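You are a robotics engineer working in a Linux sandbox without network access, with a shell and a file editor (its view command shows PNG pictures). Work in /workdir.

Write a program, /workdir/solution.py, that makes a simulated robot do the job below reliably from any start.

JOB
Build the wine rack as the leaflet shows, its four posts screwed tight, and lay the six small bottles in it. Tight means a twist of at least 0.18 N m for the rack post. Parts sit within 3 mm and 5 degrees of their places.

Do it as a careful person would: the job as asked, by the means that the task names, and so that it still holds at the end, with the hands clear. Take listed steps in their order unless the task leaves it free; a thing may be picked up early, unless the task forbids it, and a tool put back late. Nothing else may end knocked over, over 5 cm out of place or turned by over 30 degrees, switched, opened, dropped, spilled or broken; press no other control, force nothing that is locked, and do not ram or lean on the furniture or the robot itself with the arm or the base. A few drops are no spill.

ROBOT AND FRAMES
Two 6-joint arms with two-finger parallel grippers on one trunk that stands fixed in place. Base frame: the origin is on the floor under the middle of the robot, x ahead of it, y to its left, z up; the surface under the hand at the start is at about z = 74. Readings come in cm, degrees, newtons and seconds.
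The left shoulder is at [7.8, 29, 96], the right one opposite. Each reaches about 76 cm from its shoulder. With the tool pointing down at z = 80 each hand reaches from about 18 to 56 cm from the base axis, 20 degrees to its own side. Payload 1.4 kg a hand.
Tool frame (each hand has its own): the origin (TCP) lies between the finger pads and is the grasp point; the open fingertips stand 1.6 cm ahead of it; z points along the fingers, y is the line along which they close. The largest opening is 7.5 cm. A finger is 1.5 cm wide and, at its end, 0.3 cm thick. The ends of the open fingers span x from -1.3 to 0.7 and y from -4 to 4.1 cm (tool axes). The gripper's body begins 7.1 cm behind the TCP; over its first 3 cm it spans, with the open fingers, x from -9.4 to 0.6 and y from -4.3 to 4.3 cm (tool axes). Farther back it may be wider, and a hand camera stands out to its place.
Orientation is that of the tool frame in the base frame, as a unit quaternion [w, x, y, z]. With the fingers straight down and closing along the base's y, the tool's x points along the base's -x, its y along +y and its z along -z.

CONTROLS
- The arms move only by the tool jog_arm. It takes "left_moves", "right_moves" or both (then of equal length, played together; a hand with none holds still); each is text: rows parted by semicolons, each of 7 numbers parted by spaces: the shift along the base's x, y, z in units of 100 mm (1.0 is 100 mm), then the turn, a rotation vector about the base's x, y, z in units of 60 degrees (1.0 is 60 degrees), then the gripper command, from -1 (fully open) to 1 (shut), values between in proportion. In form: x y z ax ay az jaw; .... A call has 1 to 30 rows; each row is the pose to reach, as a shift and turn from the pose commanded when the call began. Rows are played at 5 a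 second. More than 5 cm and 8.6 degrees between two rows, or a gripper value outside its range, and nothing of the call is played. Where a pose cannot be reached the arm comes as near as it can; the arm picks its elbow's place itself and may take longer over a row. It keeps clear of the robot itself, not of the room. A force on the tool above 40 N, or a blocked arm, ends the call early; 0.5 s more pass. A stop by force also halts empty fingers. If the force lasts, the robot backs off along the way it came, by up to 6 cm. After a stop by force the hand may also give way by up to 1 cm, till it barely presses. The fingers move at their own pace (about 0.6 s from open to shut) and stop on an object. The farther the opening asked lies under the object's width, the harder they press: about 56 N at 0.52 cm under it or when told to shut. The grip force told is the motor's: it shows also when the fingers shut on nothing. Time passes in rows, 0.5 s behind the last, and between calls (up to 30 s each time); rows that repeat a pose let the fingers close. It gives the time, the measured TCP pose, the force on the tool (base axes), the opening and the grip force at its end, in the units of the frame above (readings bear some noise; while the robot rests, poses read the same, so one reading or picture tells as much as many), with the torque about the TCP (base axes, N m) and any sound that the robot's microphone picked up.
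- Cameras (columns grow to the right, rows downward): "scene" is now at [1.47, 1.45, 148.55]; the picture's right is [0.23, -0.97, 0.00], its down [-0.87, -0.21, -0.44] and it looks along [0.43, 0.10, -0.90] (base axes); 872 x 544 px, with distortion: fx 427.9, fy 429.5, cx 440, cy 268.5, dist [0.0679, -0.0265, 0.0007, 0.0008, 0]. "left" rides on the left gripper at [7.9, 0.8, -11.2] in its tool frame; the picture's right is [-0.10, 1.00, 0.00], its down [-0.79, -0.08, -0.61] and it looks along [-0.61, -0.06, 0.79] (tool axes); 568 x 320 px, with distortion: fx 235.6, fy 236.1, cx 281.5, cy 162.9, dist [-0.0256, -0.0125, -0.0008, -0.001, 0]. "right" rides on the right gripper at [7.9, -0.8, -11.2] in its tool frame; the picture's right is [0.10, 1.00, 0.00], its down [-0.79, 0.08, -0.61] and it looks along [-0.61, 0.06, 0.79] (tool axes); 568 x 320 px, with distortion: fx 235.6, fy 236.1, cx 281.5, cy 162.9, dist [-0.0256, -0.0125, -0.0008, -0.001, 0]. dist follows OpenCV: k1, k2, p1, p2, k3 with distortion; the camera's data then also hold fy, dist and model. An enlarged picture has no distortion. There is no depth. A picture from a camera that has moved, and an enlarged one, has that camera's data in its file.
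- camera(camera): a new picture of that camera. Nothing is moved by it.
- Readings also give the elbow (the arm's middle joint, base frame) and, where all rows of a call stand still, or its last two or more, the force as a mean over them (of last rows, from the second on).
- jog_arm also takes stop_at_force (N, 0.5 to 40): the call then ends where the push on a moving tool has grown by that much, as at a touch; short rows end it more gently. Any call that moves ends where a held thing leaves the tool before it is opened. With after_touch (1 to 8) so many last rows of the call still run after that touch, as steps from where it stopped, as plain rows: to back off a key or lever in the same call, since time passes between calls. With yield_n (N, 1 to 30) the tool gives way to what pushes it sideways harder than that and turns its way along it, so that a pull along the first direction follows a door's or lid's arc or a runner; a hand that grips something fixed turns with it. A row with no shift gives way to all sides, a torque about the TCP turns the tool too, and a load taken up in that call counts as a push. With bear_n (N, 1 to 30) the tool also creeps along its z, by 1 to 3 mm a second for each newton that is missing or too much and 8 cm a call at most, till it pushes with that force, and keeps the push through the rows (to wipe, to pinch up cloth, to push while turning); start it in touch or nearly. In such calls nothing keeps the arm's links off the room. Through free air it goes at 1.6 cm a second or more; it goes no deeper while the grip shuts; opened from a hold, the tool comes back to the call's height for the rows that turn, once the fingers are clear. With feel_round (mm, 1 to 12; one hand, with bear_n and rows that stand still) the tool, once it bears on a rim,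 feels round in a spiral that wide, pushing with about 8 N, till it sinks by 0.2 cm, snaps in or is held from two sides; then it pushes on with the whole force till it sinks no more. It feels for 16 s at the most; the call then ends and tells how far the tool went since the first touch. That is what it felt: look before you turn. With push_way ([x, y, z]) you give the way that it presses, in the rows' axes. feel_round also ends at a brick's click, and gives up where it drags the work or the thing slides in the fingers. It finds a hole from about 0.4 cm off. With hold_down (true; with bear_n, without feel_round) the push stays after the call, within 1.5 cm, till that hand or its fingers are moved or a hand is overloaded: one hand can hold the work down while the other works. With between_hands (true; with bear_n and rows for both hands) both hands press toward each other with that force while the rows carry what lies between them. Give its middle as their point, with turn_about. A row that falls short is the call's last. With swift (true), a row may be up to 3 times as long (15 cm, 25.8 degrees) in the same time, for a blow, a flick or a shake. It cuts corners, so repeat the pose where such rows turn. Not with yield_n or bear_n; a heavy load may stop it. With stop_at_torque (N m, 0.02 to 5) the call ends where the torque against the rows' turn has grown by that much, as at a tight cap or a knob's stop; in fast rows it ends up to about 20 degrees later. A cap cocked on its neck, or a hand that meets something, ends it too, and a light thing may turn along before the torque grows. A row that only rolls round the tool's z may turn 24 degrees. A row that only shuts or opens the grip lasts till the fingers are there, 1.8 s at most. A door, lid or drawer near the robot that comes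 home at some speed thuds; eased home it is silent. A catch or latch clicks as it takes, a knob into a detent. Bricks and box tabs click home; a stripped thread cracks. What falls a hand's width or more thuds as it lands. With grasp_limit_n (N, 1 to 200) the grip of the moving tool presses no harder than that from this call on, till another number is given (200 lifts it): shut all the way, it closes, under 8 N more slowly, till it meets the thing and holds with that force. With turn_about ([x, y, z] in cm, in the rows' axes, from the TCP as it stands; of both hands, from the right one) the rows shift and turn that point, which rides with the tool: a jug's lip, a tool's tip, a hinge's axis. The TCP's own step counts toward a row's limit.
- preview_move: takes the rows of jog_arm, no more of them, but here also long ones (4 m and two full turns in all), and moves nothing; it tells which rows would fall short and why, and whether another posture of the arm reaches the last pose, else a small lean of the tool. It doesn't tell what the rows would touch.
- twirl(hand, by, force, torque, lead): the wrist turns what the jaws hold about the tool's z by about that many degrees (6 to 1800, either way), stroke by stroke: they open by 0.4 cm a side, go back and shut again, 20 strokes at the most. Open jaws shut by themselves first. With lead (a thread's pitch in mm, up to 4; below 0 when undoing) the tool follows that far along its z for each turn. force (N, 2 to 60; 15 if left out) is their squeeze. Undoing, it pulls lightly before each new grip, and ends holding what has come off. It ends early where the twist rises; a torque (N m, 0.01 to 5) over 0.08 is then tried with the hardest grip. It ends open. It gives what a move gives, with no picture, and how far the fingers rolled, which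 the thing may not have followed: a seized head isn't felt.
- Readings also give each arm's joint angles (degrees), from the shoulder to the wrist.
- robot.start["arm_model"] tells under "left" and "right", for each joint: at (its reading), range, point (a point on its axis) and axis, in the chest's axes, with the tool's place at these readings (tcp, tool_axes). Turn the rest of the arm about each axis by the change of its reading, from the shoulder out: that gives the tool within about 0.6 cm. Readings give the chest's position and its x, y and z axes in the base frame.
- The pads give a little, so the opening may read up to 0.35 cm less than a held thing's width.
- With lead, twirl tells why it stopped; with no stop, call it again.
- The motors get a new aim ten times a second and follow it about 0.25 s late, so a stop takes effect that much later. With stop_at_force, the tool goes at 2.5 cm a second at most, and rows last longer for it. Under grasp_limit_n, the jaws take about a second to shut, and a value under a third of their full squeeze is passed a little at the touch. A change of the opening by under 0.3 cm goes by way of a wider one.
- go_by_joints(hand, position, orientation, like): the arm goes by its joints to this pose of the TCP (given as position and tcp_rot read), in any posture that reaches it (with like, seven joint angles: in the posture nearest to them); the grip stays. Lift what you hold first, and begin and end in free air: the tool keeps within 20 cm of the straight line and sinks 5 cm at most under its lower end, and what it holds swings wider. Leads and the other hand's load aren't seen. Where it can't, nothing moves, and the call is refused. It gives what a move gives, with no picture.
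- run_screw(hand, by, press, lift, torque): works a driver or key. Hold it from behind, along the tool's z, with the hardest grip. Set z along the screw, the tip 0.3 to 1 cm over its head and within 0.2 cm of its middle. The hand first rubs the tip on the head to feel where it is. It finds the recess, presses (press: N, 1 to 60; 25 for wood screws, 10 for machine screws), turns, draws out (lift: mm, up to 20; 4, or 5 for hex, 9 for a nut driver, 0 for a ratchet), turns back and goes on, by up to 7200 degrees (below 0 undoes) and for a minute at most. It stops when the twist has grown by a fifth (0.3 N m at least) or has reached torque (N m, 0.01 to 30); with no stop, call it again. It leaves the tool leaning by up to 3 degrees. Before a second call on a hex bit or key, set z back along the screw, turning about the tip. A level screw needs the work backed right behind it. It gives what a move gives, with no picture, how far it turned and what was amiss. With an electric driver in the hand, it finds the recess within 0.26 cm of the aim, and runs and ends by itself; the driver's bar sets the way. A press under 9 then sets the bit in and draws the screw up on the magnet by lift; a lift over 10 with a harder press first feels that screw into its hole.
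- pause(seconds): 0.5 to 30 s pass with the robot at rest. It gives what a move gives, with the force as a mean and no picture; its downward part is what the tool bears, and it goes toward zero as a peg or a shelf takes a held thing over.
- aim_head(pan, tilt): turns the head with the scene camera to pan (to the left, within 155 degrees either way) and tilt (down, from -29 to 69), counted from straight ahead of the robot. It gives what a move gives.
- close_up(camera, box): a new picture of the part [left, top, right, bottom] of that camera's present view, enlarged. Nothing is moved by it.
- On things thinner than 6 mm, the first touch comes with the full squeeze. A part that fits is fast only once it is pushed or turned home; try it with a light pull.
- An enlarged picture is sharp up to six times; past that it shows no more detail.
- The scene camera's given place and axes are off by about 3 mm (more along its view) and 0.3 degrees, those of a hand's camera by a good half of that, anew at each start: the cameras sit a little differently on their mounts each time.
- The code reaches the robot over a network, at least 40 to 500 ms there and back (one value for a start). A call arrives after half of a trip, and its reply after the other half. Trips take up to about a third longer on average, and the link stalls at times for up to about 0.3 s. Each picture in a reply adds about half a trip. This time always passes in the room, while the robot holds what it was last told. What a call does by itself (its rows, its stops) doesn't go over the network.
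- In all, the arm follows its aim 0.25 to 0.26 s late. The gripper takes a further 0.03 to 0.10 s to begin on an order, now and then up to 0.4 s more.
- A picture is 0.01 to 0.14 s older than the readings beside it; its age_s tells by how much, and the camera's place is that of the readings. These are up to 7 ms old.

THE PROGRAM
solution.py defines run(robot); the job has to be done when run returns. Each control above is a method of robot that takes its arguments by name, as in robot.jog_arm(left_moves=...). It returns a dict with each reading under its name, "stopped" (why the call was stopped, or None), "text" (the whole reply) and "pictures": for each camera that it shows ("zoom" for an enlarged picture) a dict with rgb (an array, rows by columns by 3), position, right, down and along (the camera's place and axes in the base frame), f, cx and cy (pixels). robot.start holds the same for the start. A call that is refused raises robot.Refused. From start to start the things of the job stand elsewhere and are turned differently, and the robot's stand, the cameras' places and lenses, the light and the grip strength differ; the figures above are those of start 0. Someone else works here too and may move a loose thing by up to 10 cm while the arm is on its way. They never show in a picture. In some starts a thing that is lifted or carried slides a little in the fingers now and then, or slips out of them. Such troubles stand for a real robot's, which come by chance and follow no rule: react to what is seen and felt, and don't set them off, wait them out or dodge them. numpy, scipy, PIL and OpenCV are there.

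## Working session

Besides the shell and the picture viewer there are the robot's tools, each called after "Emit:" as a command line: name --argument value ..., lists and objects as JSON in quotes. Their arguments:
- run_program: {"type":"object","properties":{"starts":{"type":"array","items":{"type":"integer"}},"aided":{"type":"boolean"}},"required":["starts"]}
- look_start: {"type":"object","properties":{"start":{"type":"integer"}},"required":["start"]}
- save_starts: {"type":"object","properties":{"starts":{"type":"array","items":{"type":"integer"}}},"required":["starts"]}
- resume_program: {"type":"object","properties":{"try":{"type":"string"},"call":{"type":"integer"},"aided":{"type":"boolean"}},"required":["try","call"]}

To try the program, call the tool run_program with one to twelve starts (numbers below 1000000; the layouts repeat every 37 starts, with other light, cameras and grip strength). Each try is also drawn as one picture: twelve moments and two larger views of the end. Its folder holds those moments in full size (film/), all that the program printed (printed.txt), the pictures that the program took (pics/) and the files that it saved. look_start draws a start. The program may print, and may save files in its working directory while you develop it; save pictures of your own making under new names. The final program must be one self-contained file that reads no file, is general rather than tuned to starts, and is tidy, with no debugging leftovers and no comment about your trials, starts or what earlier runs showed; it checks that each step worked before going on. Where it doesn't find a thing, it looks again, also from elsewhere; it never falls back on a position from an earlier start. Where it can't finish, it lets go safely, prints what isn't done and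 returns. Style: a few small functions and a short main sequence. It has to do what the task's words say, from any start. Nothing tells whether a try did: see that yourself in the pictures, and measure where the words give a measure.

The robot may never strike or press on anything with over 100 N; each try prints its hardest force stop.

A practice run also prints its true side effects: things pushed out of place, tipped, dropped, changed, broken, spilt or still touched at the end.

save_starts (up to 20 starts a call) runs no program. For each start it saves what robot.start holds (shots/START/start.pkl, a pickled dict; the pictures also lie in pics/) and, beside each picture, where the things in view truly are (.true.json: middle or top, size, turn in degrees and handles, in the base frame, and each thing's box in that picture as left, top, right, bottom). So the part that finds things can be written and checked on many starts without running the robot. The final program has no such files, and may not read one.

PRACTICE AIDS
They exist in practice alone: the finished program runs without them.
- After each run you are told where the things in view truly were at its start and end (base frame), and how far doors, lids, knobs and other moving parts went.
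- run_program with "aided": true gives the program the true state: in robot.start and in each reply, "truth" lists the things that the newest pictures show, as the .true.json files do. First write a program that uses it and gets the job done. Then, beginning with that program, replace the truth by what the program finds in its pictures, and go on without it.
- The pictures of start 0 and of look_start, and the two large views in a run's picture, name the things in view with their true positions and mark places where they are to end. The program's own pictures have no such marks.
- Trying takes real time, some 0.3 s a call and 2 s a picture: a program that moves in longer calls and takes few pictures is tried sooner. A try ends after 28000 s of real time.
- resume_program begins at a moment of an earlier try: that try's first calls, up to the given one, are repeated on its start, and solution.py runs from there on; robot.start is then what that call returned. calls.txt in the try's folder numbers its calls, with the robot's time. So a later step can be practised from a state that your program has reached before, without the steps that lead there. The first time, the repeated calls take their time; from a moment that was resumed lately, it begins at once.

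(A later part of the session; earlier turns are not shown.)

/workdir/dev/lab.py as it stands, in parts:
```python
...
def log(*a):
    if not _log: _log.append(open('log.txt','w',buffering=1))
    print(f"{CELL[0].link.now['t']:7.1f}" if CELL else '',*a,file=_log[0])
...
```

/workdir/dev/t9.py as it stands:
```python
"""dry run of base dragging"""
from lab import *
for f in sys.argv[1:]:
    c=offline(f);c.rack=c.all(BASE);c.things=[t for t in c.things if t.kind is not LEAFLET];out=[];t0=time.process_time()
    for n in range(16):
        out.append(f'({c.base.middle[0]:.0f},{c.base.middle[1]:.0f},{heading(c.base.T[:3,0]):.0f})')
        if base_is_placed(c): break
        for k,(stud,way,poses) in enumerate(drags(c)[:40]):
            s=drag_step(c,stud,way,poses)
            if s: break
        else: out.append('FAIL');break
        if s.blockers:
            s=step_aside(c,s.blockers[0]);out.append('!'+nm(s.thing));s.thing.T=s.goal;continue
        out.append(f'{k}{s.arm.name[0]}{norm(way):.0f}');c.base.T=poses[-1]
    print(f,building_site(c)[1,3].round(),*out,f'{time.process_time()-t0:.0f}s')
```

Emit:
run_program --starts '[5,0,9,12]' --aided true

```text
start 5: the program ran to its end; ended at 1439 s after 647 calls; force stops 0; side effects: none; picture: runs/019_start5/film.png
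truly, at the start (base frame, cm): slate base middle [37.5, -12.5, 76.1], turned -90.0 degrees; neck rail middle [35.0, 8.5, 76.6], turned 0.0 degrees; bottle rail middle [35.0, 13.7, 76.2], turned 0.0 degrees; cross tie middle [43.5, 19.5, 75.4], turned 0.0 degrees; small merlot bottle middle [22.7, -2.8, 83.2], turned -172.0 degrees; small merlot bottle middle [29.3, 40.8, 83.2], turned -130.0 degrees; small merlot bottle middle [39.9, 25.1, 84.0], turned 109.0 degrees; neck rail middle [35.0, -33.5, 76.6], turned 0.0 degrees; bottle rail middle [35.0, -38.7, 76.2], turned 0.0 degrees; cross tie middle [25.5, -56.7, 75.4], turned -111.0 degrees; small merlot bottle middle [43.6, -61.9, 83.2], turned 21.0 degrees; small merlot bottle middle [50.5, -26.6, 83.2], turned 72.0 degrees; small merlot bottle middle [45.9, -50.0, 84.0], turned 26.0 degrees; rack post middle [36.6, 38.0, 79.0], turned -100.0 degrees; rack post middle [25.6, 27.2, 79.8], turned 172.0 degrees; rack post middle [57.4, -39.6, 79.0], turned -112.0 degrees
truly, at the end (base frame, cm): slate base middle [42.8, -16.2, 76.1], turned -118.0 degrees; neck rail middle [35.0, 8.5, 76.6], turned 0.0 degrees; bottle rail middle [35.0, 13.7, 76.2], turned 0.0 degrees; cross tie middle [43.5, 19.5, 75.4], turned 0.0 degrees; small merlot bottle middle [22.7, -2.8, 83.2], turned -172.0 degrees; small merlot bottle middle [29.3, 40.8, 83.2], turned -130.0 degrees; small merlot bottle middle [39.9, 25.1, 84.0], turned 109.0 degrees; neck rail middle [37.9, -13.7, 77.4], turned 62.0 degrees; bottle rail middle [47.6, -18.8, 77.0], turned 62.0 degrees; cross tie middle [24.9, -58.8, 75.4], turned -111.0 degrees; small merlot bottle middle [43.6, -62.0, 83.2], turned 21.0 degrees; small merlot bottle middle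 [50.5, -26.6, 83.2], turned 72.0 degrees; small merlot bottle middle [45.3, -52.0, 84.0], turned 27.0 degrees; rack post middle [53.9, -6.9, 82.2], turned 132.0 degrees; rack post middle [44.2, -1.7, 82.2], turned 42.0 degrees; rack post middle [31.6, -25.6, 82.2], turned -38.0 degrees
trouble: the left arm was stopped: stopped in row 1 (left hand): the held thing left the tool; the commanded pose is now the measured one
trouble: the base is not where it was
trouble: no way to move a post
trouble: no way to move a post
trouble: no way to move a post
trouble: no way to move a post
trouble: no way to move a post
trouble: no way to move a post
trouble: no way to move a post
no way to move a post; not done: the posts, the lower bottles, the upper rails, the cross ties, the upper bottles
2143 s real 113 s cpu

start 0: the program ran to its end; ended at 1288 s after 546 calls; force stops 0; side effects: wr body is still touched; picture: runs/019_start0/film.png
truly, at the start (base frame, cm): slate base middle [40.8, 2.2, 76.1], turned -86.0 degrees; neck rail middle [35.0, 23.5, 76.6], turned 0.0 degrees; bottle rail middle [35.0, 28.7, 76.2], turned 0.0 degrees; cross tie middle [43.5, 40.0, 75.4], turned -100.0 degrees; small merlot bottle middle [20.8, 56.7, 83.2], turned -153.0 degrees; small merlot bottle middle [35.0, 54.4, 83.2], turned -32.0 degrees; small merlot bottle middle [46.8, 55.5, 83.2], turned -107.0 degrees; neck rail middle [35.0, -18.5, 76.6], turned 0.0 degrees; bottle rail middle [35.0, -23.7, 76.2], turned 0.0 degrees; cross tie middle [46.8, -32.0, 75.4], turned 6.0 degrees; small merlot bottle middle [23.7, -7.8, 83.2], turned 61.0 degrees; small merlot bottle middle [32.6, -29.3, 84.0], turned -3.0 degrees; small merlot bottle middle [66.5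, -42.1, 76.5], turned -96.0 degrees; rack post middle [50.1, 44.6, 79.8], turned -158.0 degrees; rack post middle [26.2, 15.7, 79.0], turned -132.0 degrees; rack post middle [54.9, -23.6, 79.0], turned -76.0 degrees
truly, at the end (base frame, cm): slate base middle [40.9, 2.3, 76.1], turned -86.0 degrees; neck rail middle [35.4, 1.9, 77.4], turned -86.0 degrees; bottle rail middle [46.4, 2.7, 77.0], turned -86.0 degrees; cross tie middle [43.5, 40.0, 75.4], turned -100.0 degrees; small merlot bottle middle [41.0, 9.8, 79.5], turned 94.0 degrees; small merlot bottle middle [41.9, -5.1, 79.5], turned 95.0 degrees; small merlot bottle middle [46.8, 55.5, 83.2], turned -107.0 degrees; neck rail middle [35.0, -18.5, 76.6], turned 0.0 degrees; bottle rail middle [45.6, 2.1, 90.3], turned 94.0 degrees; cross tie middle [46.8, -32.0, 75.4], turned 6.0 degrees; small merlot bottle middle [23.7, -7.8, 83.2], turned 61.0 degrees; small merlot bottle middle [41.3, 2.4, 79.5], turned 94.0 degrees; small merlot bottle middle [66.5, -42.1, 76.5], turned -96.0 degrees; rack post middle [45.4, 16.1, 82.2], turned 174.0 degrees; rack post middle [34.4, 15.3, 82.5], turned -159.0 degrees; rack post middle [36.4, -11.6, 82.2], turned 12.0 degrees
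trouble: the base is not where it was
trouble: out of the right arm's reach
trouble: out of the right arm's reach
trouble: out of the right arm's reach
trouble: out of the right arm's reach
trouble: out of the right arm's reach
trouble: out of the right arm's reach
trouble: out of the right arm's reach
trouble: out of the right arm's reach
out of the right arm's reach; not done: the upper rails, the cross ties, the upper bottles
1782 s real 78 s cpu

start 9: the program ran to its end; ended at 540 s after 247 calls; force stops 0; side effects: wr neck is still touched; picture: runs/019_start9/film.png
truly, at the start (base frame, cm): slate base middle [37.9, 3.1, 76.1], turned 168.0 degrees; neck rail middle [40.0, 23.5, 76.6], turned 0.0 degrees; bottle rail middle [40.0, 28.7, 76.2], turned 0.0 degrees; cross tie middle [46.0, 51.7, 75.1], turned 93.0 degrees; small merlot bottle middle [28.2, 60.0, 76.4], turned -178.0 degrees; small merlot bottle middle [38.7, 40.6, 84.0], turned -34.0 degrees; small merlot bottle middle [56.1, 36.5, 84.0], turned 51.0 degrees; neck rail middle [40.0, -18.5, 76.6], turned 0.0 degrees; bottle rail middle [40.0, -23.7, 76.2], turned 0.0 degrees; cross tie middle [60.5, -41.5, 74.6], turned -77.0 degrees; small merlot bottle middle [24.4, -37.9, 84.0], turned -27.0 degrees; small merlot bottle middle [40.9, -55.1, 76.3], turned -6.0 degrees; small merlot bottle middle [40.8, -35.1, 84.0], turned -70.0 degrees; rack post middle [45.3, 35.2, 79.8], turned 81.0 degrees; rack post middle [39.0, 52.9, 79.0], turned -50.0 degrees; rack post middle [24.0, -14.4, 79.0], turned -124.0 degrees
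truly, at the end (base frame, cm): slate base middle [38.4, 2.5, 76.1], turned 99.0 degrees; neck rail middle [33.2, 1.6, 79.9], turned -80.0 degrees; bottle rail middle [40.0, 28.7, 76.2], turned 0.0 degrees; cross tie middle [46.0, 51.8, 75.1], turned 93.0 degrees; small merlot bottle middle [28.2, 60.0, 76.4], turned -178.0 degrees; small merlot bottle middle [38.7, 40.6, 84.0], turned -34.0 degrees; small merlot bottle middle [56.1, 36.5, 84.0], turned 51.0 degrees; neck rail middle [40.0, -18.5, 76.6], turned 0.0 degrees; bottle rail middle [43.9, 3.5, 77.0], turned 99.0 degrees; cross tie middle [60.5, -41.5, 74.6], turned -77.0 degrees; small merlot bottle middle [24.4, -37.9, 84.0], turned -27.0 degrees; small merlot bottle middle [40.9, -55.1, 76.3], turned -6.0 degrees; small merlot bottle middle [40.8, -35.1, 84.0], turned -70.0 degrees; rack post middle [45.3, 35.2, 79.8], turned 81.0 degrees; rack post middle [39.0, 52.9, 79.0], turned -50.0 degrees; rack post middle [24.0, -14.4, 79.0], turned -124.0 degrees
trouble: out of the left arm's reach
trouble: out of the left arm's reach
trouble: out of the left arm's reach
trouble: out of the left arm's reach
trouble: out of the left arm's reach
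trouble: out of the left arm's reach
trouble: out of the left arm's reach
trouble: out of the left arm's reach
trouble: out of the left arm's reach
out of the left arm's reach; not done: the lower rails, the posts, the lower bottles, the upper rails, the cross ties, the upper bottles
768 s real 49 s cpu

start 12: the program ran to its end; ended at 2042 s after 912 calls; force stops 0; side effects: none; picture: runs/019_start12/film.png
truly, at the start (base frame, cm): slate base middle [47.1, -5.4, 76.1], turned -91.0 degrees; neck rail middle [45.0, 13.5, 76.6], turned 0.0 degrees; bottle rail middle [45.0, 18.7, 76.2], turned 0.0 degrees; cross tie middle [60.3, 32.5, 75.4], turned 84.0 degrees; small merlot bottle middle [37.2, 31.3, 84.0], turned 29.0 degrees; small merlot bottle middle [36.9, 41.1, 83.2], turned -95.0 degrees; small merlot bottle middle [53.8, 34.5, 84.0], turned -166.0 degrees; neck rail middle [52.4, -33.0, 76.6], turned 176.0 degrees; bottle rail middle [60.4, -6.1, 75.4], turned 101.0 degrees; cross tie middle [53.5, -39.5, 75.4], turned 0.0 degrees; small merlot bottle middle [37.6, -50.4, 84.0], turned 164.0 degrees; small merlot bottle middle [40.6, -42.3, 84.0], turned 119.0 degrees; small merlot bottle middle [59.7, -65.3, 76.3], turned 5.0 degrees; rack post middle [44.8, 23.7, 79.8], turned 120.0 degrees; rack post middle [28.6, -9.5, 79.0], turned -57.0 degrees; rack post middle [29.4, -47.9, 79.8], turned 22.0 degrees
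truly, at the end (base frame, cm): slate base middle [40.9, -5.8, 76.1], turned -93.0 degrees; neck rail middle [35.3, -5.5, 77.4], turned -93.0 degrees; bottle rail middle [46.4, -6.0, 77.0], turned -93.0 degrees; cross tie middle [41.4, 7.7, 86.4], turned -2.0 degrees; small merlot bottle middle [40.9, -13.3, 79.5], turned -92.0 degrees; small merlot bottle middle [41.3, -5.8, 79.5], turned 88.0 degrees; small merlot bottle middle [41.5, 1.7, 79.5], turned -93.0 degrees; neck rail middle [35.4, -5.6, 86.0], turned -92.0 degrees; bottle rail middle [46.4, -6.0, 85.6], turned 87.0 degrees; cross tie middle [40.2, -19.3, 86.4], turned -2.0 degrees; small merlot bottle middle [40.8, -13.3, 88.1], turned 88.0 degrees; small merlot bottle middle [41.3, -5.8, 88.1], turned 87.0 degrees; small merlot bottle middle [41.4, 1.6, 88.1], turned -93.0 degrees; rack post middle [47.0, 7.4, 82.2], turned 105.0 degrees; rack post middle [36.0, 8.0, 82.2], turned -4.0 degrees; rack post middle [34.7, -19.0, 82.2], turned -164.0 degrees
trouble: the bottle does not sit in its place
done
2872 s real 165 s cpu
```

```bash
cd /workdir; cat > dev/lg.sh <<'E'
#!/bin/bash
# lg.sh run start from to [pattern to drop]
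awk -v a=$3 -v b=$4 '$1+0>=a && $1+0<=b' /workdir/runs/$1_start$2/log.txt | grep -Ev "${5:-^$}" | sed -E 's/ sag .*//; s/\[ +/[/g; s/ +\]/]/g; s/  +/ /g; s/ off \[.*\] sup/ sup/; s/yaw [-0-9.]+ tilt/tilt/g' | cut -c1-${W:-190}
E
chmod +x dev/lg.sh; dev/lg.sh 019 12 205 520
```

```text
 206.8 move l 4 [41.66 19.05 77.47] err [0.21 -0.06 0.19 -0.29 -0.32 0.07] dq [-0.11 -0.17 -0.22 -0.01 -0.16 0.04]
 208.0 move l 1 [41.54 18.88 77.37] err [0.1 -0.23 0.09 -0.13 -0.39 -0.23] dq [0.29 -0.07 -0.02 -0.31 0.04 0.04]
 209.2 move l 1 [41.35 19.17 77.17] err [-0.09 0.06 -0.11 0.18 0.18 -0.11] dq [-0.01 0.13 0.08 -0.01 0.04 -0.16]
 210.8 shut 1.95
 213.3 move l 6 [40.96 19.46 81.83] err [-0.41 0.23 -0.34 0.47 1.12 0.01] dq [-0.1 0.33 0.1 0.76 0. -0.1]
 213.3 look l 42 ok moved [-0.07 -0.04 -0.13 -0.14 0.13 -0.08] sup 0.88 873
 213.3 track 43 bottle rail(45,19,80.6) 1 [-0.09 -0.01 -0.09 0.32 -0. -0.02] 0.98 96
 213.3 picked 1.95 grip [-0. -0.01 -0.03 -0.27 -0.18 0.17]
 218.4 move l 5 [47.21 -1.7 83.08] err [0.2 0.2 0.06 0.25 -0.82 0.62] dq [-0.07 -0.62 0.99 -1.05 0.81 0.36]
 218.4 look l 44 ok moved [0.32 0.42 -0.16 0.35 0.12 0.43] sup 0.92 658
 218.4 track 45 base(41,-5,76.2) 1 [0. 0.02 0. 0. -0. 0.01] 0.96 92
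 218.4 track 46 bottle rail(47,-5,81.8) 1 [-0.03 -0.03 -0.03 0.02 -0.3 -0.16] 0.95 99
 218.4 watch miss [-0.61 0.36 4.99 -0.61 0.78 4.68] true-model [-0.42 -0.37 -0.04] tilt 1 | base true-model [-0.36 -0.39 -0.09] tilt 0
 220.8 move l 2 [47.32 -2.09 82.61] err [0.28 -0.25 0.37 -0.44 -0.6 -0.14] dq [0.04 -0.01 -0.7 0.01 -0.05 -0.1]
 220.8 look l 47 ok moved [0. 0.01 -0.02 0.01 0.14 -0.04] sup 0.90 655
 220.8 track 48 base(41,-5,76.2) 1 [-0.01 -0.04 -0.01 0. -0.02 -0.09] 0.97 92
 220.8 track 49 bottle rail(47,-6,81.5) 1 [0.06 0.04 -0.03 0.04 -0.08 0.09] 0.96 100
 220.8 watch miss [0.14 0.37 4.46 0.14 0.37 4.63] true-model [-0.39 -0.39 -0.04] tilt 1 | base true-model [-0.35 -0.35 -0.09] tilt 0
 223.3 move l 2 [46.98 -1.88 81.19] err [-0.01 0.06 -0.08 0.1 0.36 -0.03] dq [-0.09 0.33 -0.46 0.52 -0.15 -0.09]
 225.5 move l 6 [47.05 -1.86 77.94] err [0.06 0.08 0.12 0.38 -0.12 -0.07] dq [0.01 0. -0.39 0.57 0.35 -0.19]
 225.5 look l 50 ok moved [0.04 0.01 0.07 -0.1 -0.02 -0.01] sup 0.93 596
 225.5 track 51 base(41,-5,76.2) 1 [0.02 0.03 -0.01 0.05 0.09 0.06] 0.98 85
 225.5 track 52 bottle rail(47,-6,77.0) 1 [0.01 -0.03 0.1 -0.25 -0.24 0.01] 0.93 102
 225.5 watch miss [-0.05 0.12 0.03 -0.05 0.06 0.03] true-model [-0.45 -0.41 -0.02] tilt 1 | base true-model [-0.37 -0.37 -0.08] tilt 0
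 231.6 move l 7 [47.57 1.4 84.03] err [0.26 -0.25 -0.23 -0.6 0.09 -0.2] dq [-0.11 0.87 -0.88 -0.13 -0.62 -0.17]
 231.6 look l 53 ok moved [-0.18 -0.28 -0.25 0.02 0.21 -0.38] sup 0.85 974
 231.6 track 54 base(41,-5,76.2) 1 [0.01 -0. -0.01 -0. 0.05 -0.21] 0.88 112
 231.6 track 55 bottle rail(47,-6,77.0) 1 [-0.07 0.01 -0.19 0.2 0.58 -0.12] 0.99 209
 231.6 FINISH bottle rail(47,-6,77.0) miss [-0. 0. 0. 0. 0. 0.] true-model [-0.38 -0.35 0.04] tilt 0 | base true-model [-0.38 -0.37 -0.07] tilt 0
 231.6 PICK call 113 l neck rail(45,14,76.7) g0 cost 0.9 -> [35.88 -5.21 75.58] FINAL [] true-model [-0.28 -0.43 -0.05] tilt 0
 238.1 move l 1 [41.59 13.88 96.5] err [0.06 -0.03 0.4 -0.19 -0.49 -0.31] dq [0.03 -0.27 -0.57 0.31 0.01 -0.28]
 238.1 look l 56 ok moved [0.02 -0.23 -0.04 -0.05 -0.27 -0.18] sup 0.92 1497
 238.1 track 57 neck rail(45,14,76.7) 1 [-0.03 0.02 0.02 0.5 0.19 -0.02] 0.96 271
 241.6 move l 1 [41.43 13.79 83.94] err [-0.09 -0.06 -0.19 -0.02 0.05 0.32] dq [0.07 0.03 0.42 -0.41 -0.04 0.4]
 241.6 look l 58 ok moved [-0.04 -0.03 0.16 0.05 -0.05 -0.1] sup 0.92 1010
 241.6 track 59 neck rail(45,14,76.7) 1 [-0. -0.01 0.02 -0.07 -0.19 -0.05] 0.90 204
 244.4 move l 4 [41.71 13.71 81.31] err [0.22 -0.17 0.31 -0.18 -0.46 0.18] dq [0.09 -0.21 -0.51 0.22 0.01 0.26]
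 244.4 look l 60 ok moved [0. 0.01 0.02 0.02 -0.04 0.13] sup 0.89 825
 244.4 track 61 neck rail(45,14,76.7) 1 [-0.01 -0. 0.01 -0.03 0.05 -0.01] 0.87 165
 246.8 move l 1 [41.51 13.91 80.67] err [0.02 0.02 0.01 0.17 -0.35 -0.19] dq [0.1 -0.22 0.3 -0.33 0.3 -0.09]
 248.6 move l 4 [41.4 13.98 77.18] err [-0.08 0.07 0.02 -0.04 0.17 -0.09] dq [-0.07 -0.08 0.13 0.09 -0.1 -0.16]
 250.2 shut 1.95
 252.6 move l 6 [41.14 14.13 81.67] err [-0.3 0.2 -0.51 0.27 0.65 0.] dq [-0.1 0.39 0.71 -0.41 0. -0.1]
 252.6 look l 62 ok moved [0.1 0.05 -0.23 0.16 -0.04 0.01] sup 0.89 737
 252.6 track 63 neck rail(45,14,81.0) 1 [-0.06 0.02 0.04 0.26 -0.03 0.08] 0.97 75
 252.6 picked 1.95 grip [-0. 0.02 -0.03 -0.26 -0.15 -0.08]
 257.6 move l 6 [35.92 -1.38 82.71] err [-0.11 0.1 -0.15 0.46 0.2 -0.03] dq [0.08 0.27 -0.04 0.25 0.13 0.05]
 257.6 look l 64 ok moved [0.23 0.13 -0.09 -0.01 -0.09 0.55] sup 0.95 632
 257.6 track 65 base(41,-5,76.2) 2 [0.01 0.02 0.01 -0.05 -0.06 0.12] 0.90 227
 257.6 track 66 neck rail(36,-5,82.1) 1 [-0.03 -0.02 -0.02 0.03 -0.28 -0.27] 0.94 81
 257.6 watch miss [-0.22 0.08 4.83 -0.22 0.14 4.58] true-model [-0.41 -0.3 -0.03] tilt 1 | base true-model [-0.39 -0.39 -0.08] tilt 0
 259.9 move l 1 [36.14 -1.47 82.2] err [0.1 -0.03 0.12 -0.05 -0.19 -0.26] dq [-0.01 -0.08 -0.16 0.08 0.12 -0.27]
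 259.9 look l 67 ok moved [-0.05 0.19 0.02 0.36 0.03 -0.07] sup 0.95 619
 259.9 track 68 base(41,-5,76.2) 2 [-0. 0.02 0.01 -0. -0.05 0.03] 0.91 212
 259.9 track 69 neck rail(36,-5,81.8) 1 [0.08 -0.04 0.01 -0.19 -0.39 0.02] 0.95 87
 259.9 watch miss [-0.13 0.2 4.36 -0.13 0.04 4.29] true-model [-0.39 -0.33 -0.06] tilt 1 | base true-model [-0.39 -0.41 -0.09] tilt 0
 262.4 move l 2 [36.06 -1.44 81.19] err [0.08 -0.04 0.11 -0.29 -0.31 -0.13] dq [-0.02 -0.34 0.32 -0.39 0.06 -0.15]
 264.6 move l 6 [35.89 -1.52 77.94] err [-0.08 -0.13 0.31 -0.16 0.17 0.17] dq [0.08 -0.19 -0.42 0.6 -0.24 0.25]
 264.6 look l 70 ok moved [0.09 0.02 -0.02 -0.03 -0.06 -0.17] sup 0.95 451
 264.6 track 71 base(41,-5,76.2) 2 [-0.01 -0. 0.01 0.1 -0.03 0.14] 0.97 156
 264.6 track 72 neck rail(36,-5,77.5) 1 [-0.03 0.06 -0.03 -0.05 -0.28 -0.05] 0.95 82
 264.6 watch miss [0.05 0.03 -0.07 0.05 -0.07 0.09] true-model [-0.35 -0.26 0.05] tilt 1 | base true-model [-0.38 -0.41 -0.1] tilt 0
 271.1 move l 8 [36.34 -1.49 84.89] err [0.17 -0.05 -0.16 -0. 0. 0.1] dq [-0.13 0.48 -0.48 0.01 -0. -0.03]
 271.1 look l 73 ok moved [0.04 -0.16 -0.23 -0.29 0.31 -0.22] sup 0.86 919
 271.1 track 74 base(41,-5,76.2) 2 [0.1 0.03 0.01 0.06 0.03 -0.2] 0.95 235
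 271.1 track 75 neck rail(36,-5,77.5) 1 [-0.11 -0.03 -0.11 0.14 1.05 -0.25] 0.98 238
 271.1 FINISH neck rail(36,-5,77.5) miss [0. 0. 0. 0. 0. 0.] true-model [-0.59 -0.34 0.04] tilt 0 | base true-model [-0.48 -0.44 -0.11] tilt 0
 271.1 PICK call 136 r post(30,-48,79.8) g0 cost 1.1 -> [35.47 -18.64 77.16] FINAL [] true-model [-0.63 -0.27 -0.05] tilt 0
 285.8 move l 9 [-10.79 55.42 105.81] err [-0.05 -0.16 0.54 1.04 0.97 -0.04] dq [-0.13 -1.24 0.24 -0.41 0.15 -0.22]
 290.3 move r 1 [30.1 -45.62 98.89] err [0.03 0.2 0.13 0.22 0.28 0.27] dq [0.34 0.17 -0.49 0.68 -0.03 0.07]
 290.3 look r 76 ok moved [-0.03 -0.4 0.09 0.82 -0.4 -0.01] sup 0.75 479
 290.3 track 77 post(30,-48,79.8) 1 [-0.01 0.01 -0. 0.01 0.04 -0.] 0.89 88
 293.3 move r 1 [29.86 -45.7 86.63] err [-0.2 0.12 -0.13 0.42 0.48 -0.36] dq [-0.08 0.21 0.06 0.43 -0.07 0.3]
 293.3 look r 78 ok moved [-0.03 0.12 0.02 0.11 -0.27 0.03] sup 0.74 476
 293.3 track 79 post(30,-48,79.8) 1 [-0.01 -0.05 -0.05 -0. 0.04 -0.] 0.78 88
 296.1 move r 4 [30.13 -46.64 83.72] err [0.1 0.04 0.05 0.04 0.01 0.2] dq [0.14 0.07 -0.24 0.18 -0.03 -0.05]
 296.1 look r 80 ok moved [0.12 0.13 -0.05 0.08 -0.2 0.27] sup 0.73 417
 296.1 track 81 post(30,-48,79.7) 1 [-0.01 -0.06 -0.09 0.04 0.02 0.] 0.85 88
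 298.2 move r 1 [30.04 -46.78 83.25] err [0.02 0.05 0.01 -0.25 0.03 0.11] dq [0.23 -0.12 0.15 -0.12 0.24 0.1]
 300.0 move r 4 [29.93 -47.82 79.82] err [-0.07 -0.09 -0.04 -0.36 -0.02 0.17] dq [-0.05 -0.13 0.33 -0.48 0.25 -0.27]
 301.6 shut 2.44
 304.0 move r 6 [29.98 -47.85 84.72] err [0.04 -0.03 -0.05 0.22 -0.01 0.03] dq [-0.1 0.24 -0.18 0.05 -0.2 -0.1]
 304.0 look r 82 ok moved [-0.1 -0.04 -0.06 -0.05 0.32 0.] sup 0.68 281
 304.0 track 83 post(30,-48,84.6) 1 [-0.07 0.06 0. 0.77 0.11 0.09] 0.73 56
 304.0 track 84 post(30,-48,84.5) 1 [-0.06 -0.02 -0.12 1.32 0.09 0.58] 0.79 56
 304.0 track 85 post(30,-48,84.7) 1 [-0.04 0.09 0.07 0.44 -0.12 0.99] 0.76 55
 304.0 picked 2.44 grip [0.14 -0.07 -0.13 0.12 0.96 -0.02]
 313.0 move r 7 [35.3 -18.66 87.1] err [-0.09 -0.06 -0.18 0.27 0.3 -0.34] dq [-0.24 0.08 0.33 -0.26 -0.35 0.11]
 313.0 look r 86 ok moved [0.18 -0.04 0.08 -0.39 -0.35 -0.24] sup 0.84 783
 313.0 track 87 base(41,-5,76.2) 3 [0.01 -0. 0. 0.01 -0.04 -0.05] 0.82 486
 313.0 track 88 post(36,-19,87.2) 1 [0.09 -0.09 0.07 -0.16 -0.22 0.06] 0.84 55
 313.0 watch miss [0.18 0.2 4.98 0.14 0.16 4.98] true-model [-0.62 -0.46 0.11] tilt 0 | base true-model [-0.49 -0.44 -0.12] tilt 0
 315.9 move r 3 [35.3 -18.61 84.86] err [-0.01 -0.09 0.06 -0.1 0.13 0.02] dq [-0.11 -0. -0.14 0.34 0.05 -0.14]
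 315.9 look r 89 ok moved [-0.05 -0.02 0.01 0.05 0.08 -0.04] sup 0.86 696
 315.9 track 90 base(42,-5,76.2) 3 [0.01 0.01 -0.02 -0. -0.03 -0.04] 0.85 450
 315.9 track 91 post(35,-19,84.9) 1 [0.05 0.09 0.02 0.6 0.03 0.13] 0.88 56
 315.9 watch miss [0.04 -0.03 2.7 0.11 0.01 2.7] true-model [-0.55 -0.37 0.01] tilt 1 | base true-model [-0.5 -0.45 -0.1] tilt 0
 318.6 move r 2 [35.37 -18.47 83.8] err [0.1 0.07 0.04 0.27 -0.11 0.06] dq [-0.06 0.04 -0.15 -0.05 -0.22 -0.12]
 320.2 move r 3 [35.19 -18.53 83.14] err [-0.08 0.01 0.73 0.18 0.16 -0.23] dq [-0.06 -0.94 -0.61 1.59 -0.22 0.18]
 320.2 look r 92 ok moved [-0.02 0.04 0.04 0.16 0.14 0.18] sup 0.84 619
 320.2 track 93 base(42,-5,76.2) 3 [0. -0.01 -0. -0.06 -0.06 -0.02] 0.82 404
 320.2 track 94 post(35,-19,83.2) 1 [-0.04 -0.03 0. -0.44 0.03 0.47] 0.85 55
 320.2 watch miss [-0.04 -0.16 1.02 -0.05 -0.1 1.02] true-model [-0.62 -0.41 0.09] tilt 1 | base true-model [-0.5 -0.44 -0.09] tilt 0
 327.2 wiggle 0.1 [-0.03 0.03 1.5 0.18 -0.15 -0.43] [-0.8, -0.4, 8.8]
 327.2 look r 95 ok moved [-0.02 0.03 0. 0. 0.05 0.04] sup 0.85 619
 327.2 track 96 base(42,-5,76.2) 3 [0.01 0.01 0. 0.05 -0.03 -0.] 0.84 397
 327.2 track 97 post(35,-19,83.2) 1 [-0.08 0. -0.08 -0.22 0.12 -0.03] 0.86 57
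 327.2 watch miss [-0.07 -0.12 0.98 -0.08 -0.12 0.98] true-model [-0.63 -0.44 0.14] tilt 1 | base true-model [-0.51 -0.45 -0.1] tilt 0
 334.2 wiggle 0.3 [-0.12 0.02 1.4 0.29 0.18 -0.71] [-1.5, 0.2, 9.2]
 334.2 look r 98 ok moved [-0.02 0.05 -0.01 -0.02 0.01 0.1] sup 0.85 625
 334.2 track 99 base(42,-5,76.2) 3 [0.01 0. -0. -0. -0.04 -0.03] 0.84 397
 334.2 track 100 post(35,-19,83.2) 1 [0.07 -0. 0.04 -0.13 -0.13 0.03] 0.85 55
 334.2 watch miss [-0.08 -0.09 0.98 -0.06 -0.08 0.98] true-model [-0.56 -0.44 0.14] tilt 1 | base true-model [-0.52 -0.45 -0.09] tilt 0
 341.2 wiggle 0.6 [-0.04 0.12 1.48 0.4 -0.26 -0.83] [-2.2, -0.3, 6.2]
 341.2 look r 101 ok moved [-0.01 -0.06 -0. -0.01 0.02 -0.14] sup 0.85 634
 341.2 track 102 base(42,-5,76.2) 3 [-0. 0.01 0. 0.02 -0.02 0.05] 0.84 399
 341.2 track 103 post(35,-19,83.2) 1 [-0.01 -0.01 -0.03 -0.08 0.1 -0.22] 0.86 57
 341.2 watch miss [-0.08 -0.04 1.01 -0.04 -0.06 1.01] true-model [-0.6 -0.42 0.02] tilt 1 | base true-model [-0.51 -0.46 -0.09] tilt 0
 348.6 wiggle 0.9 [0.05 0.07 0.8 0.32 0.09 -1.62] [-1.4, -0.6, 5.3]
 351.3 move r 3 [35.61 -18.44 85.1] err [0.25 0.15 0.29 0.16 -0.47 0.1] dq [0.1 -0.15 -0.52 0.17 0. 0.]
 352.5 move r 1 [35.17 -18.61 84.75] err [-0.15 -0.05 -0.07 -0.14 0.29 -0.] dq [0.02 0.03 0.12 0.16 0.03 0.02]
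 352.5 look r 104 ok moved [0.1 0.01 0.03 0.04 -0.12 -0.13] sup 0.83 689
 352.5 track 105 base(41,-5,76.2) 3 [-0.01 -0.01 0.01 -0.02 -0. 0.05] 0.81 440
 352.5 track 106 post(35,-19,84.7) 1 [0.03 -0.01 -0.02 -1.03 -0.41 0.47] 0.89 56
 352.5 watch miss [0.04 -0.02 2.53 -0.11 -0.06 2.53] true-model [-0.6 -0.5 0.09] tilt 0 | base true-model [-0.5 -0.45 -0.1] tilt 0
 354.8 move r 1 [35.3 -18.88 83.84] err [-0.02 -0.23 -0. -0.01 0.22 -0.39] dq [-0.4 -0.01 0.03 0.2 -0.06 0.]
 356.0 move r 1 [35.28 -18.64 83.76] err [-0.05 0.01 -0.09 0.22 0.13 0.1] dq [-0.1 0.09 0.13 -0.1 -0.26 -0.2]
 357.6 move r 3 [35.18 -18.64 83.22] err [-0.14 0.01 0.72 0.19 -0.06 0.11] dq [0. -1.2 -0.24 1.35 -0.16 -0.1]
 357.6 look r 107 ok moved [-0.01 -0.02 -0.03 -0.02 0.03 0.09] sup 0.86 632
 357.6 track 108 base(42,-5,76.2) 3 [0.02 0.01 -0. -0.05 -0.01 -0.14] 0.84 402
 357.6 track 109 post(35,-19,83.1) 1 [-0.05 -0.04 -0.01 -0.24 0.04 -0.19] 0.91 56
 357.6 watch miss [0.07 -0.18 0.93 0.07 -0.18 0.93] true-model [-0.55 -0.53 0.08] tilt 1 | base true-model [-0.52 -0.47 -0.1] tilt 0
 364.7 wiggle 0.1 [-0.14 -0.04 1.38 0.01 -0.02 -0.33] [-1.3, -0.5, 8.7]
 364.7 look r 110 ok moved [-0.03 -0.01 -0.01 -0.05 0.06 0.01] sup 0.84 629
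 364.7 track 111 base(42,-5,76.2) 3 [0.01 0.01 -0.01 0.02 0. -0.01] 0.83 400
 364.7 track 112 post(35,-19,83.2) 1 [0.03 -0.01 0.05 0.34 0.11 -0.01] 0.89 55
 364.7 watch miss [0.09 -0.15 0.98 0.12 -0.13 0.98] true-model [-0.6 -0.39 0.04] tilt 1 | base true-model [-0.52 -0.48 -0.09] tilt 0
 371.6 wiggle 0.3 [0.01 0.06 0.88 -0.24 -0.17 -0.04] [0.0, -0.2, 1.9]
 371.6 look r 113 ok moved [0.04 -0. 0. -0.07 -0.03 0.01] sup 0.84 611
 371.6 track 114 base(42,-5,76.2) 3 [0. 0.01 -0.01 -0. 0.05 -0.02] 0.83 388
 371.6 track 115 post(35,-19,82.5) 1 [-0.05 -0.03 -0.14 -0.74 0.16 0.16] 0.88 57
 371.6 watch miss [0.02 0.01 0.29 -0.13 -0.01 0.29] true-model [-0.65 -0.48 0.14] tilt 0 | base true-model [-0.63 -0.48 -0.08] tilt 0
 374.3 shut 2.47
 380.8 stroke None J6 -83.0 73.0 z 82.45 [-0.09, 0.31, 0.09] [-4.3, -2.9, 2.5]
 389.5 move r 23 [35.37 -18.59 82.37] err [-0.08 0.01 -0.05 0.25 -0.12 -0.3] dq [-0.05 -0.25 0.5 -0.52 -0.18 0.28]
 389.5 look r 116 ok moved [-0.06 0.1 0.01 -0. -0.09 0.13] sup 0.76 834
 389.5 track 117 base(42,-5,76.2) 3 [-0.02 -0. 0.01 0.05 0. 0.05] 0.74 474
 393.3 shut 2.47
 400.1 stroke None J6 -74.0 73.0 z 82.34 [0.11, 0.13, 0.1] [-3.9, -3.8, 1.8]
 408.3 move r 23 [35.43 -18.6 82.43] err [-0.01 0.01 0.01 0.05 -0.17 -0.05] dq [0.02 -0.16 0.22 -0.25 0.01 0.07]
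 410.9 shut 2.47
 417.6 stroke None J6 -75.0 73.0 z 82.36 [0.02, 0.16, 0.09] [-5.6, -2.6, 1.4]
 426.4 move r 23 [35.47 -18.5 82.41] err [0.03 0.11 -0.01 0.08 0.06 0.06] dq [0.12 0.14 -0.18 0.05 -0.09 0.07]
 429.2 shut 2.44
 436.6 stroke None J6 -75.0 73.0 z 82.34 [-0.01, 0.15, 0.11] [-3.9, -2.4, 1.6]
 444.9 move r 23 [35.37 -18.69 82.41] err [-0.08 -0.08 -0.01 -0.24 0.07 -0.16] dq [0.02 -0.06 0.12 0.05 0.21 0.17]
 447.5 shut 2.44
 454.2 stroke None J6 -75.0 73.0 z 82.36 [0.06, 0.19, 0.06] [-4.6, -3.5, 1.2]
 462.4 move r 23 [35.51 -18.51 82.45] err [0.07 0.09 0.03 0.17 0.06 0.06] dq [0.02 0.14 -0.28 0.15 -0.19 -0.03]
 465.0 shut 2.44
 471.2 stroke None J6 -75.0 73.0 z 82.4 [0.02, 0.08, 0.1] [-4.5, -3.0, 1.0]
 479.5 move r 23 [35.47 -18.65 82.37] err [0.03 -0.04 -0.05 -0.14 -0.23 -0.06] dq [0.02 -0.06 0.22 -0.35 0.21 0.07]
 482.3 shut 2.42
 490.1 stroke None J6 -75.0 74.0 z 82.34 [0.05, 0.16, 0.09] [-3.6, -2.9, 1.1]
 498.3 move r 23 [35.36 -18.54 82.45] err [-0.08 0.07 0.03 0.23 0.16 0.17] dq [0.02 -0.06 0.02 0.15 -0.29 -0.13]
 501.1 shut 2.42
 504.5 >> 215 jog_arm ['stopped in row 8 (right hand): the torque grew by the amount asked; the commanded pose is now the measured one']
 504.5 stroke stopped in row 8 (right hand): the torque grew by the amount asked; the commanded pose is now the measured one J6 -75.0 -36.0 z 82.44 [-0.02, -0.12, -0.24] [-0.2, 0.5, 0.1]
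 509.7 move r 7 [35.52 -18.59 82.36] err [0.08 0.02 -0.06 -0.19 -0.23 2.27] dq [0.12 0.24 -0.18 0.35 0.11 -2.23]
 510.9 move r 1 [35.58 -18.66 82.34] err [0.14 -0.05 -0.08 0.16 -0.38 2.18] dq [-0.18 0.14 0.02 0.05 -0.19 -2.43]
 512.2 move r 1 [35.43 -18.57 82.37] err [-0.01 0.03 -0.05 -0.02 -0.3 1.6] dq [0.12 -0.06 0.22 -0.05 0.01 -1.53]
 513.4 move r 1 [35.68 -18.66 82.47] err [0.24 -0.05 0.05 0.07 -0.45 0.81] dq [-0.18 0.04 -0.18 -0.05 0.01 -1.03]
 516.0 shut 2.44
```

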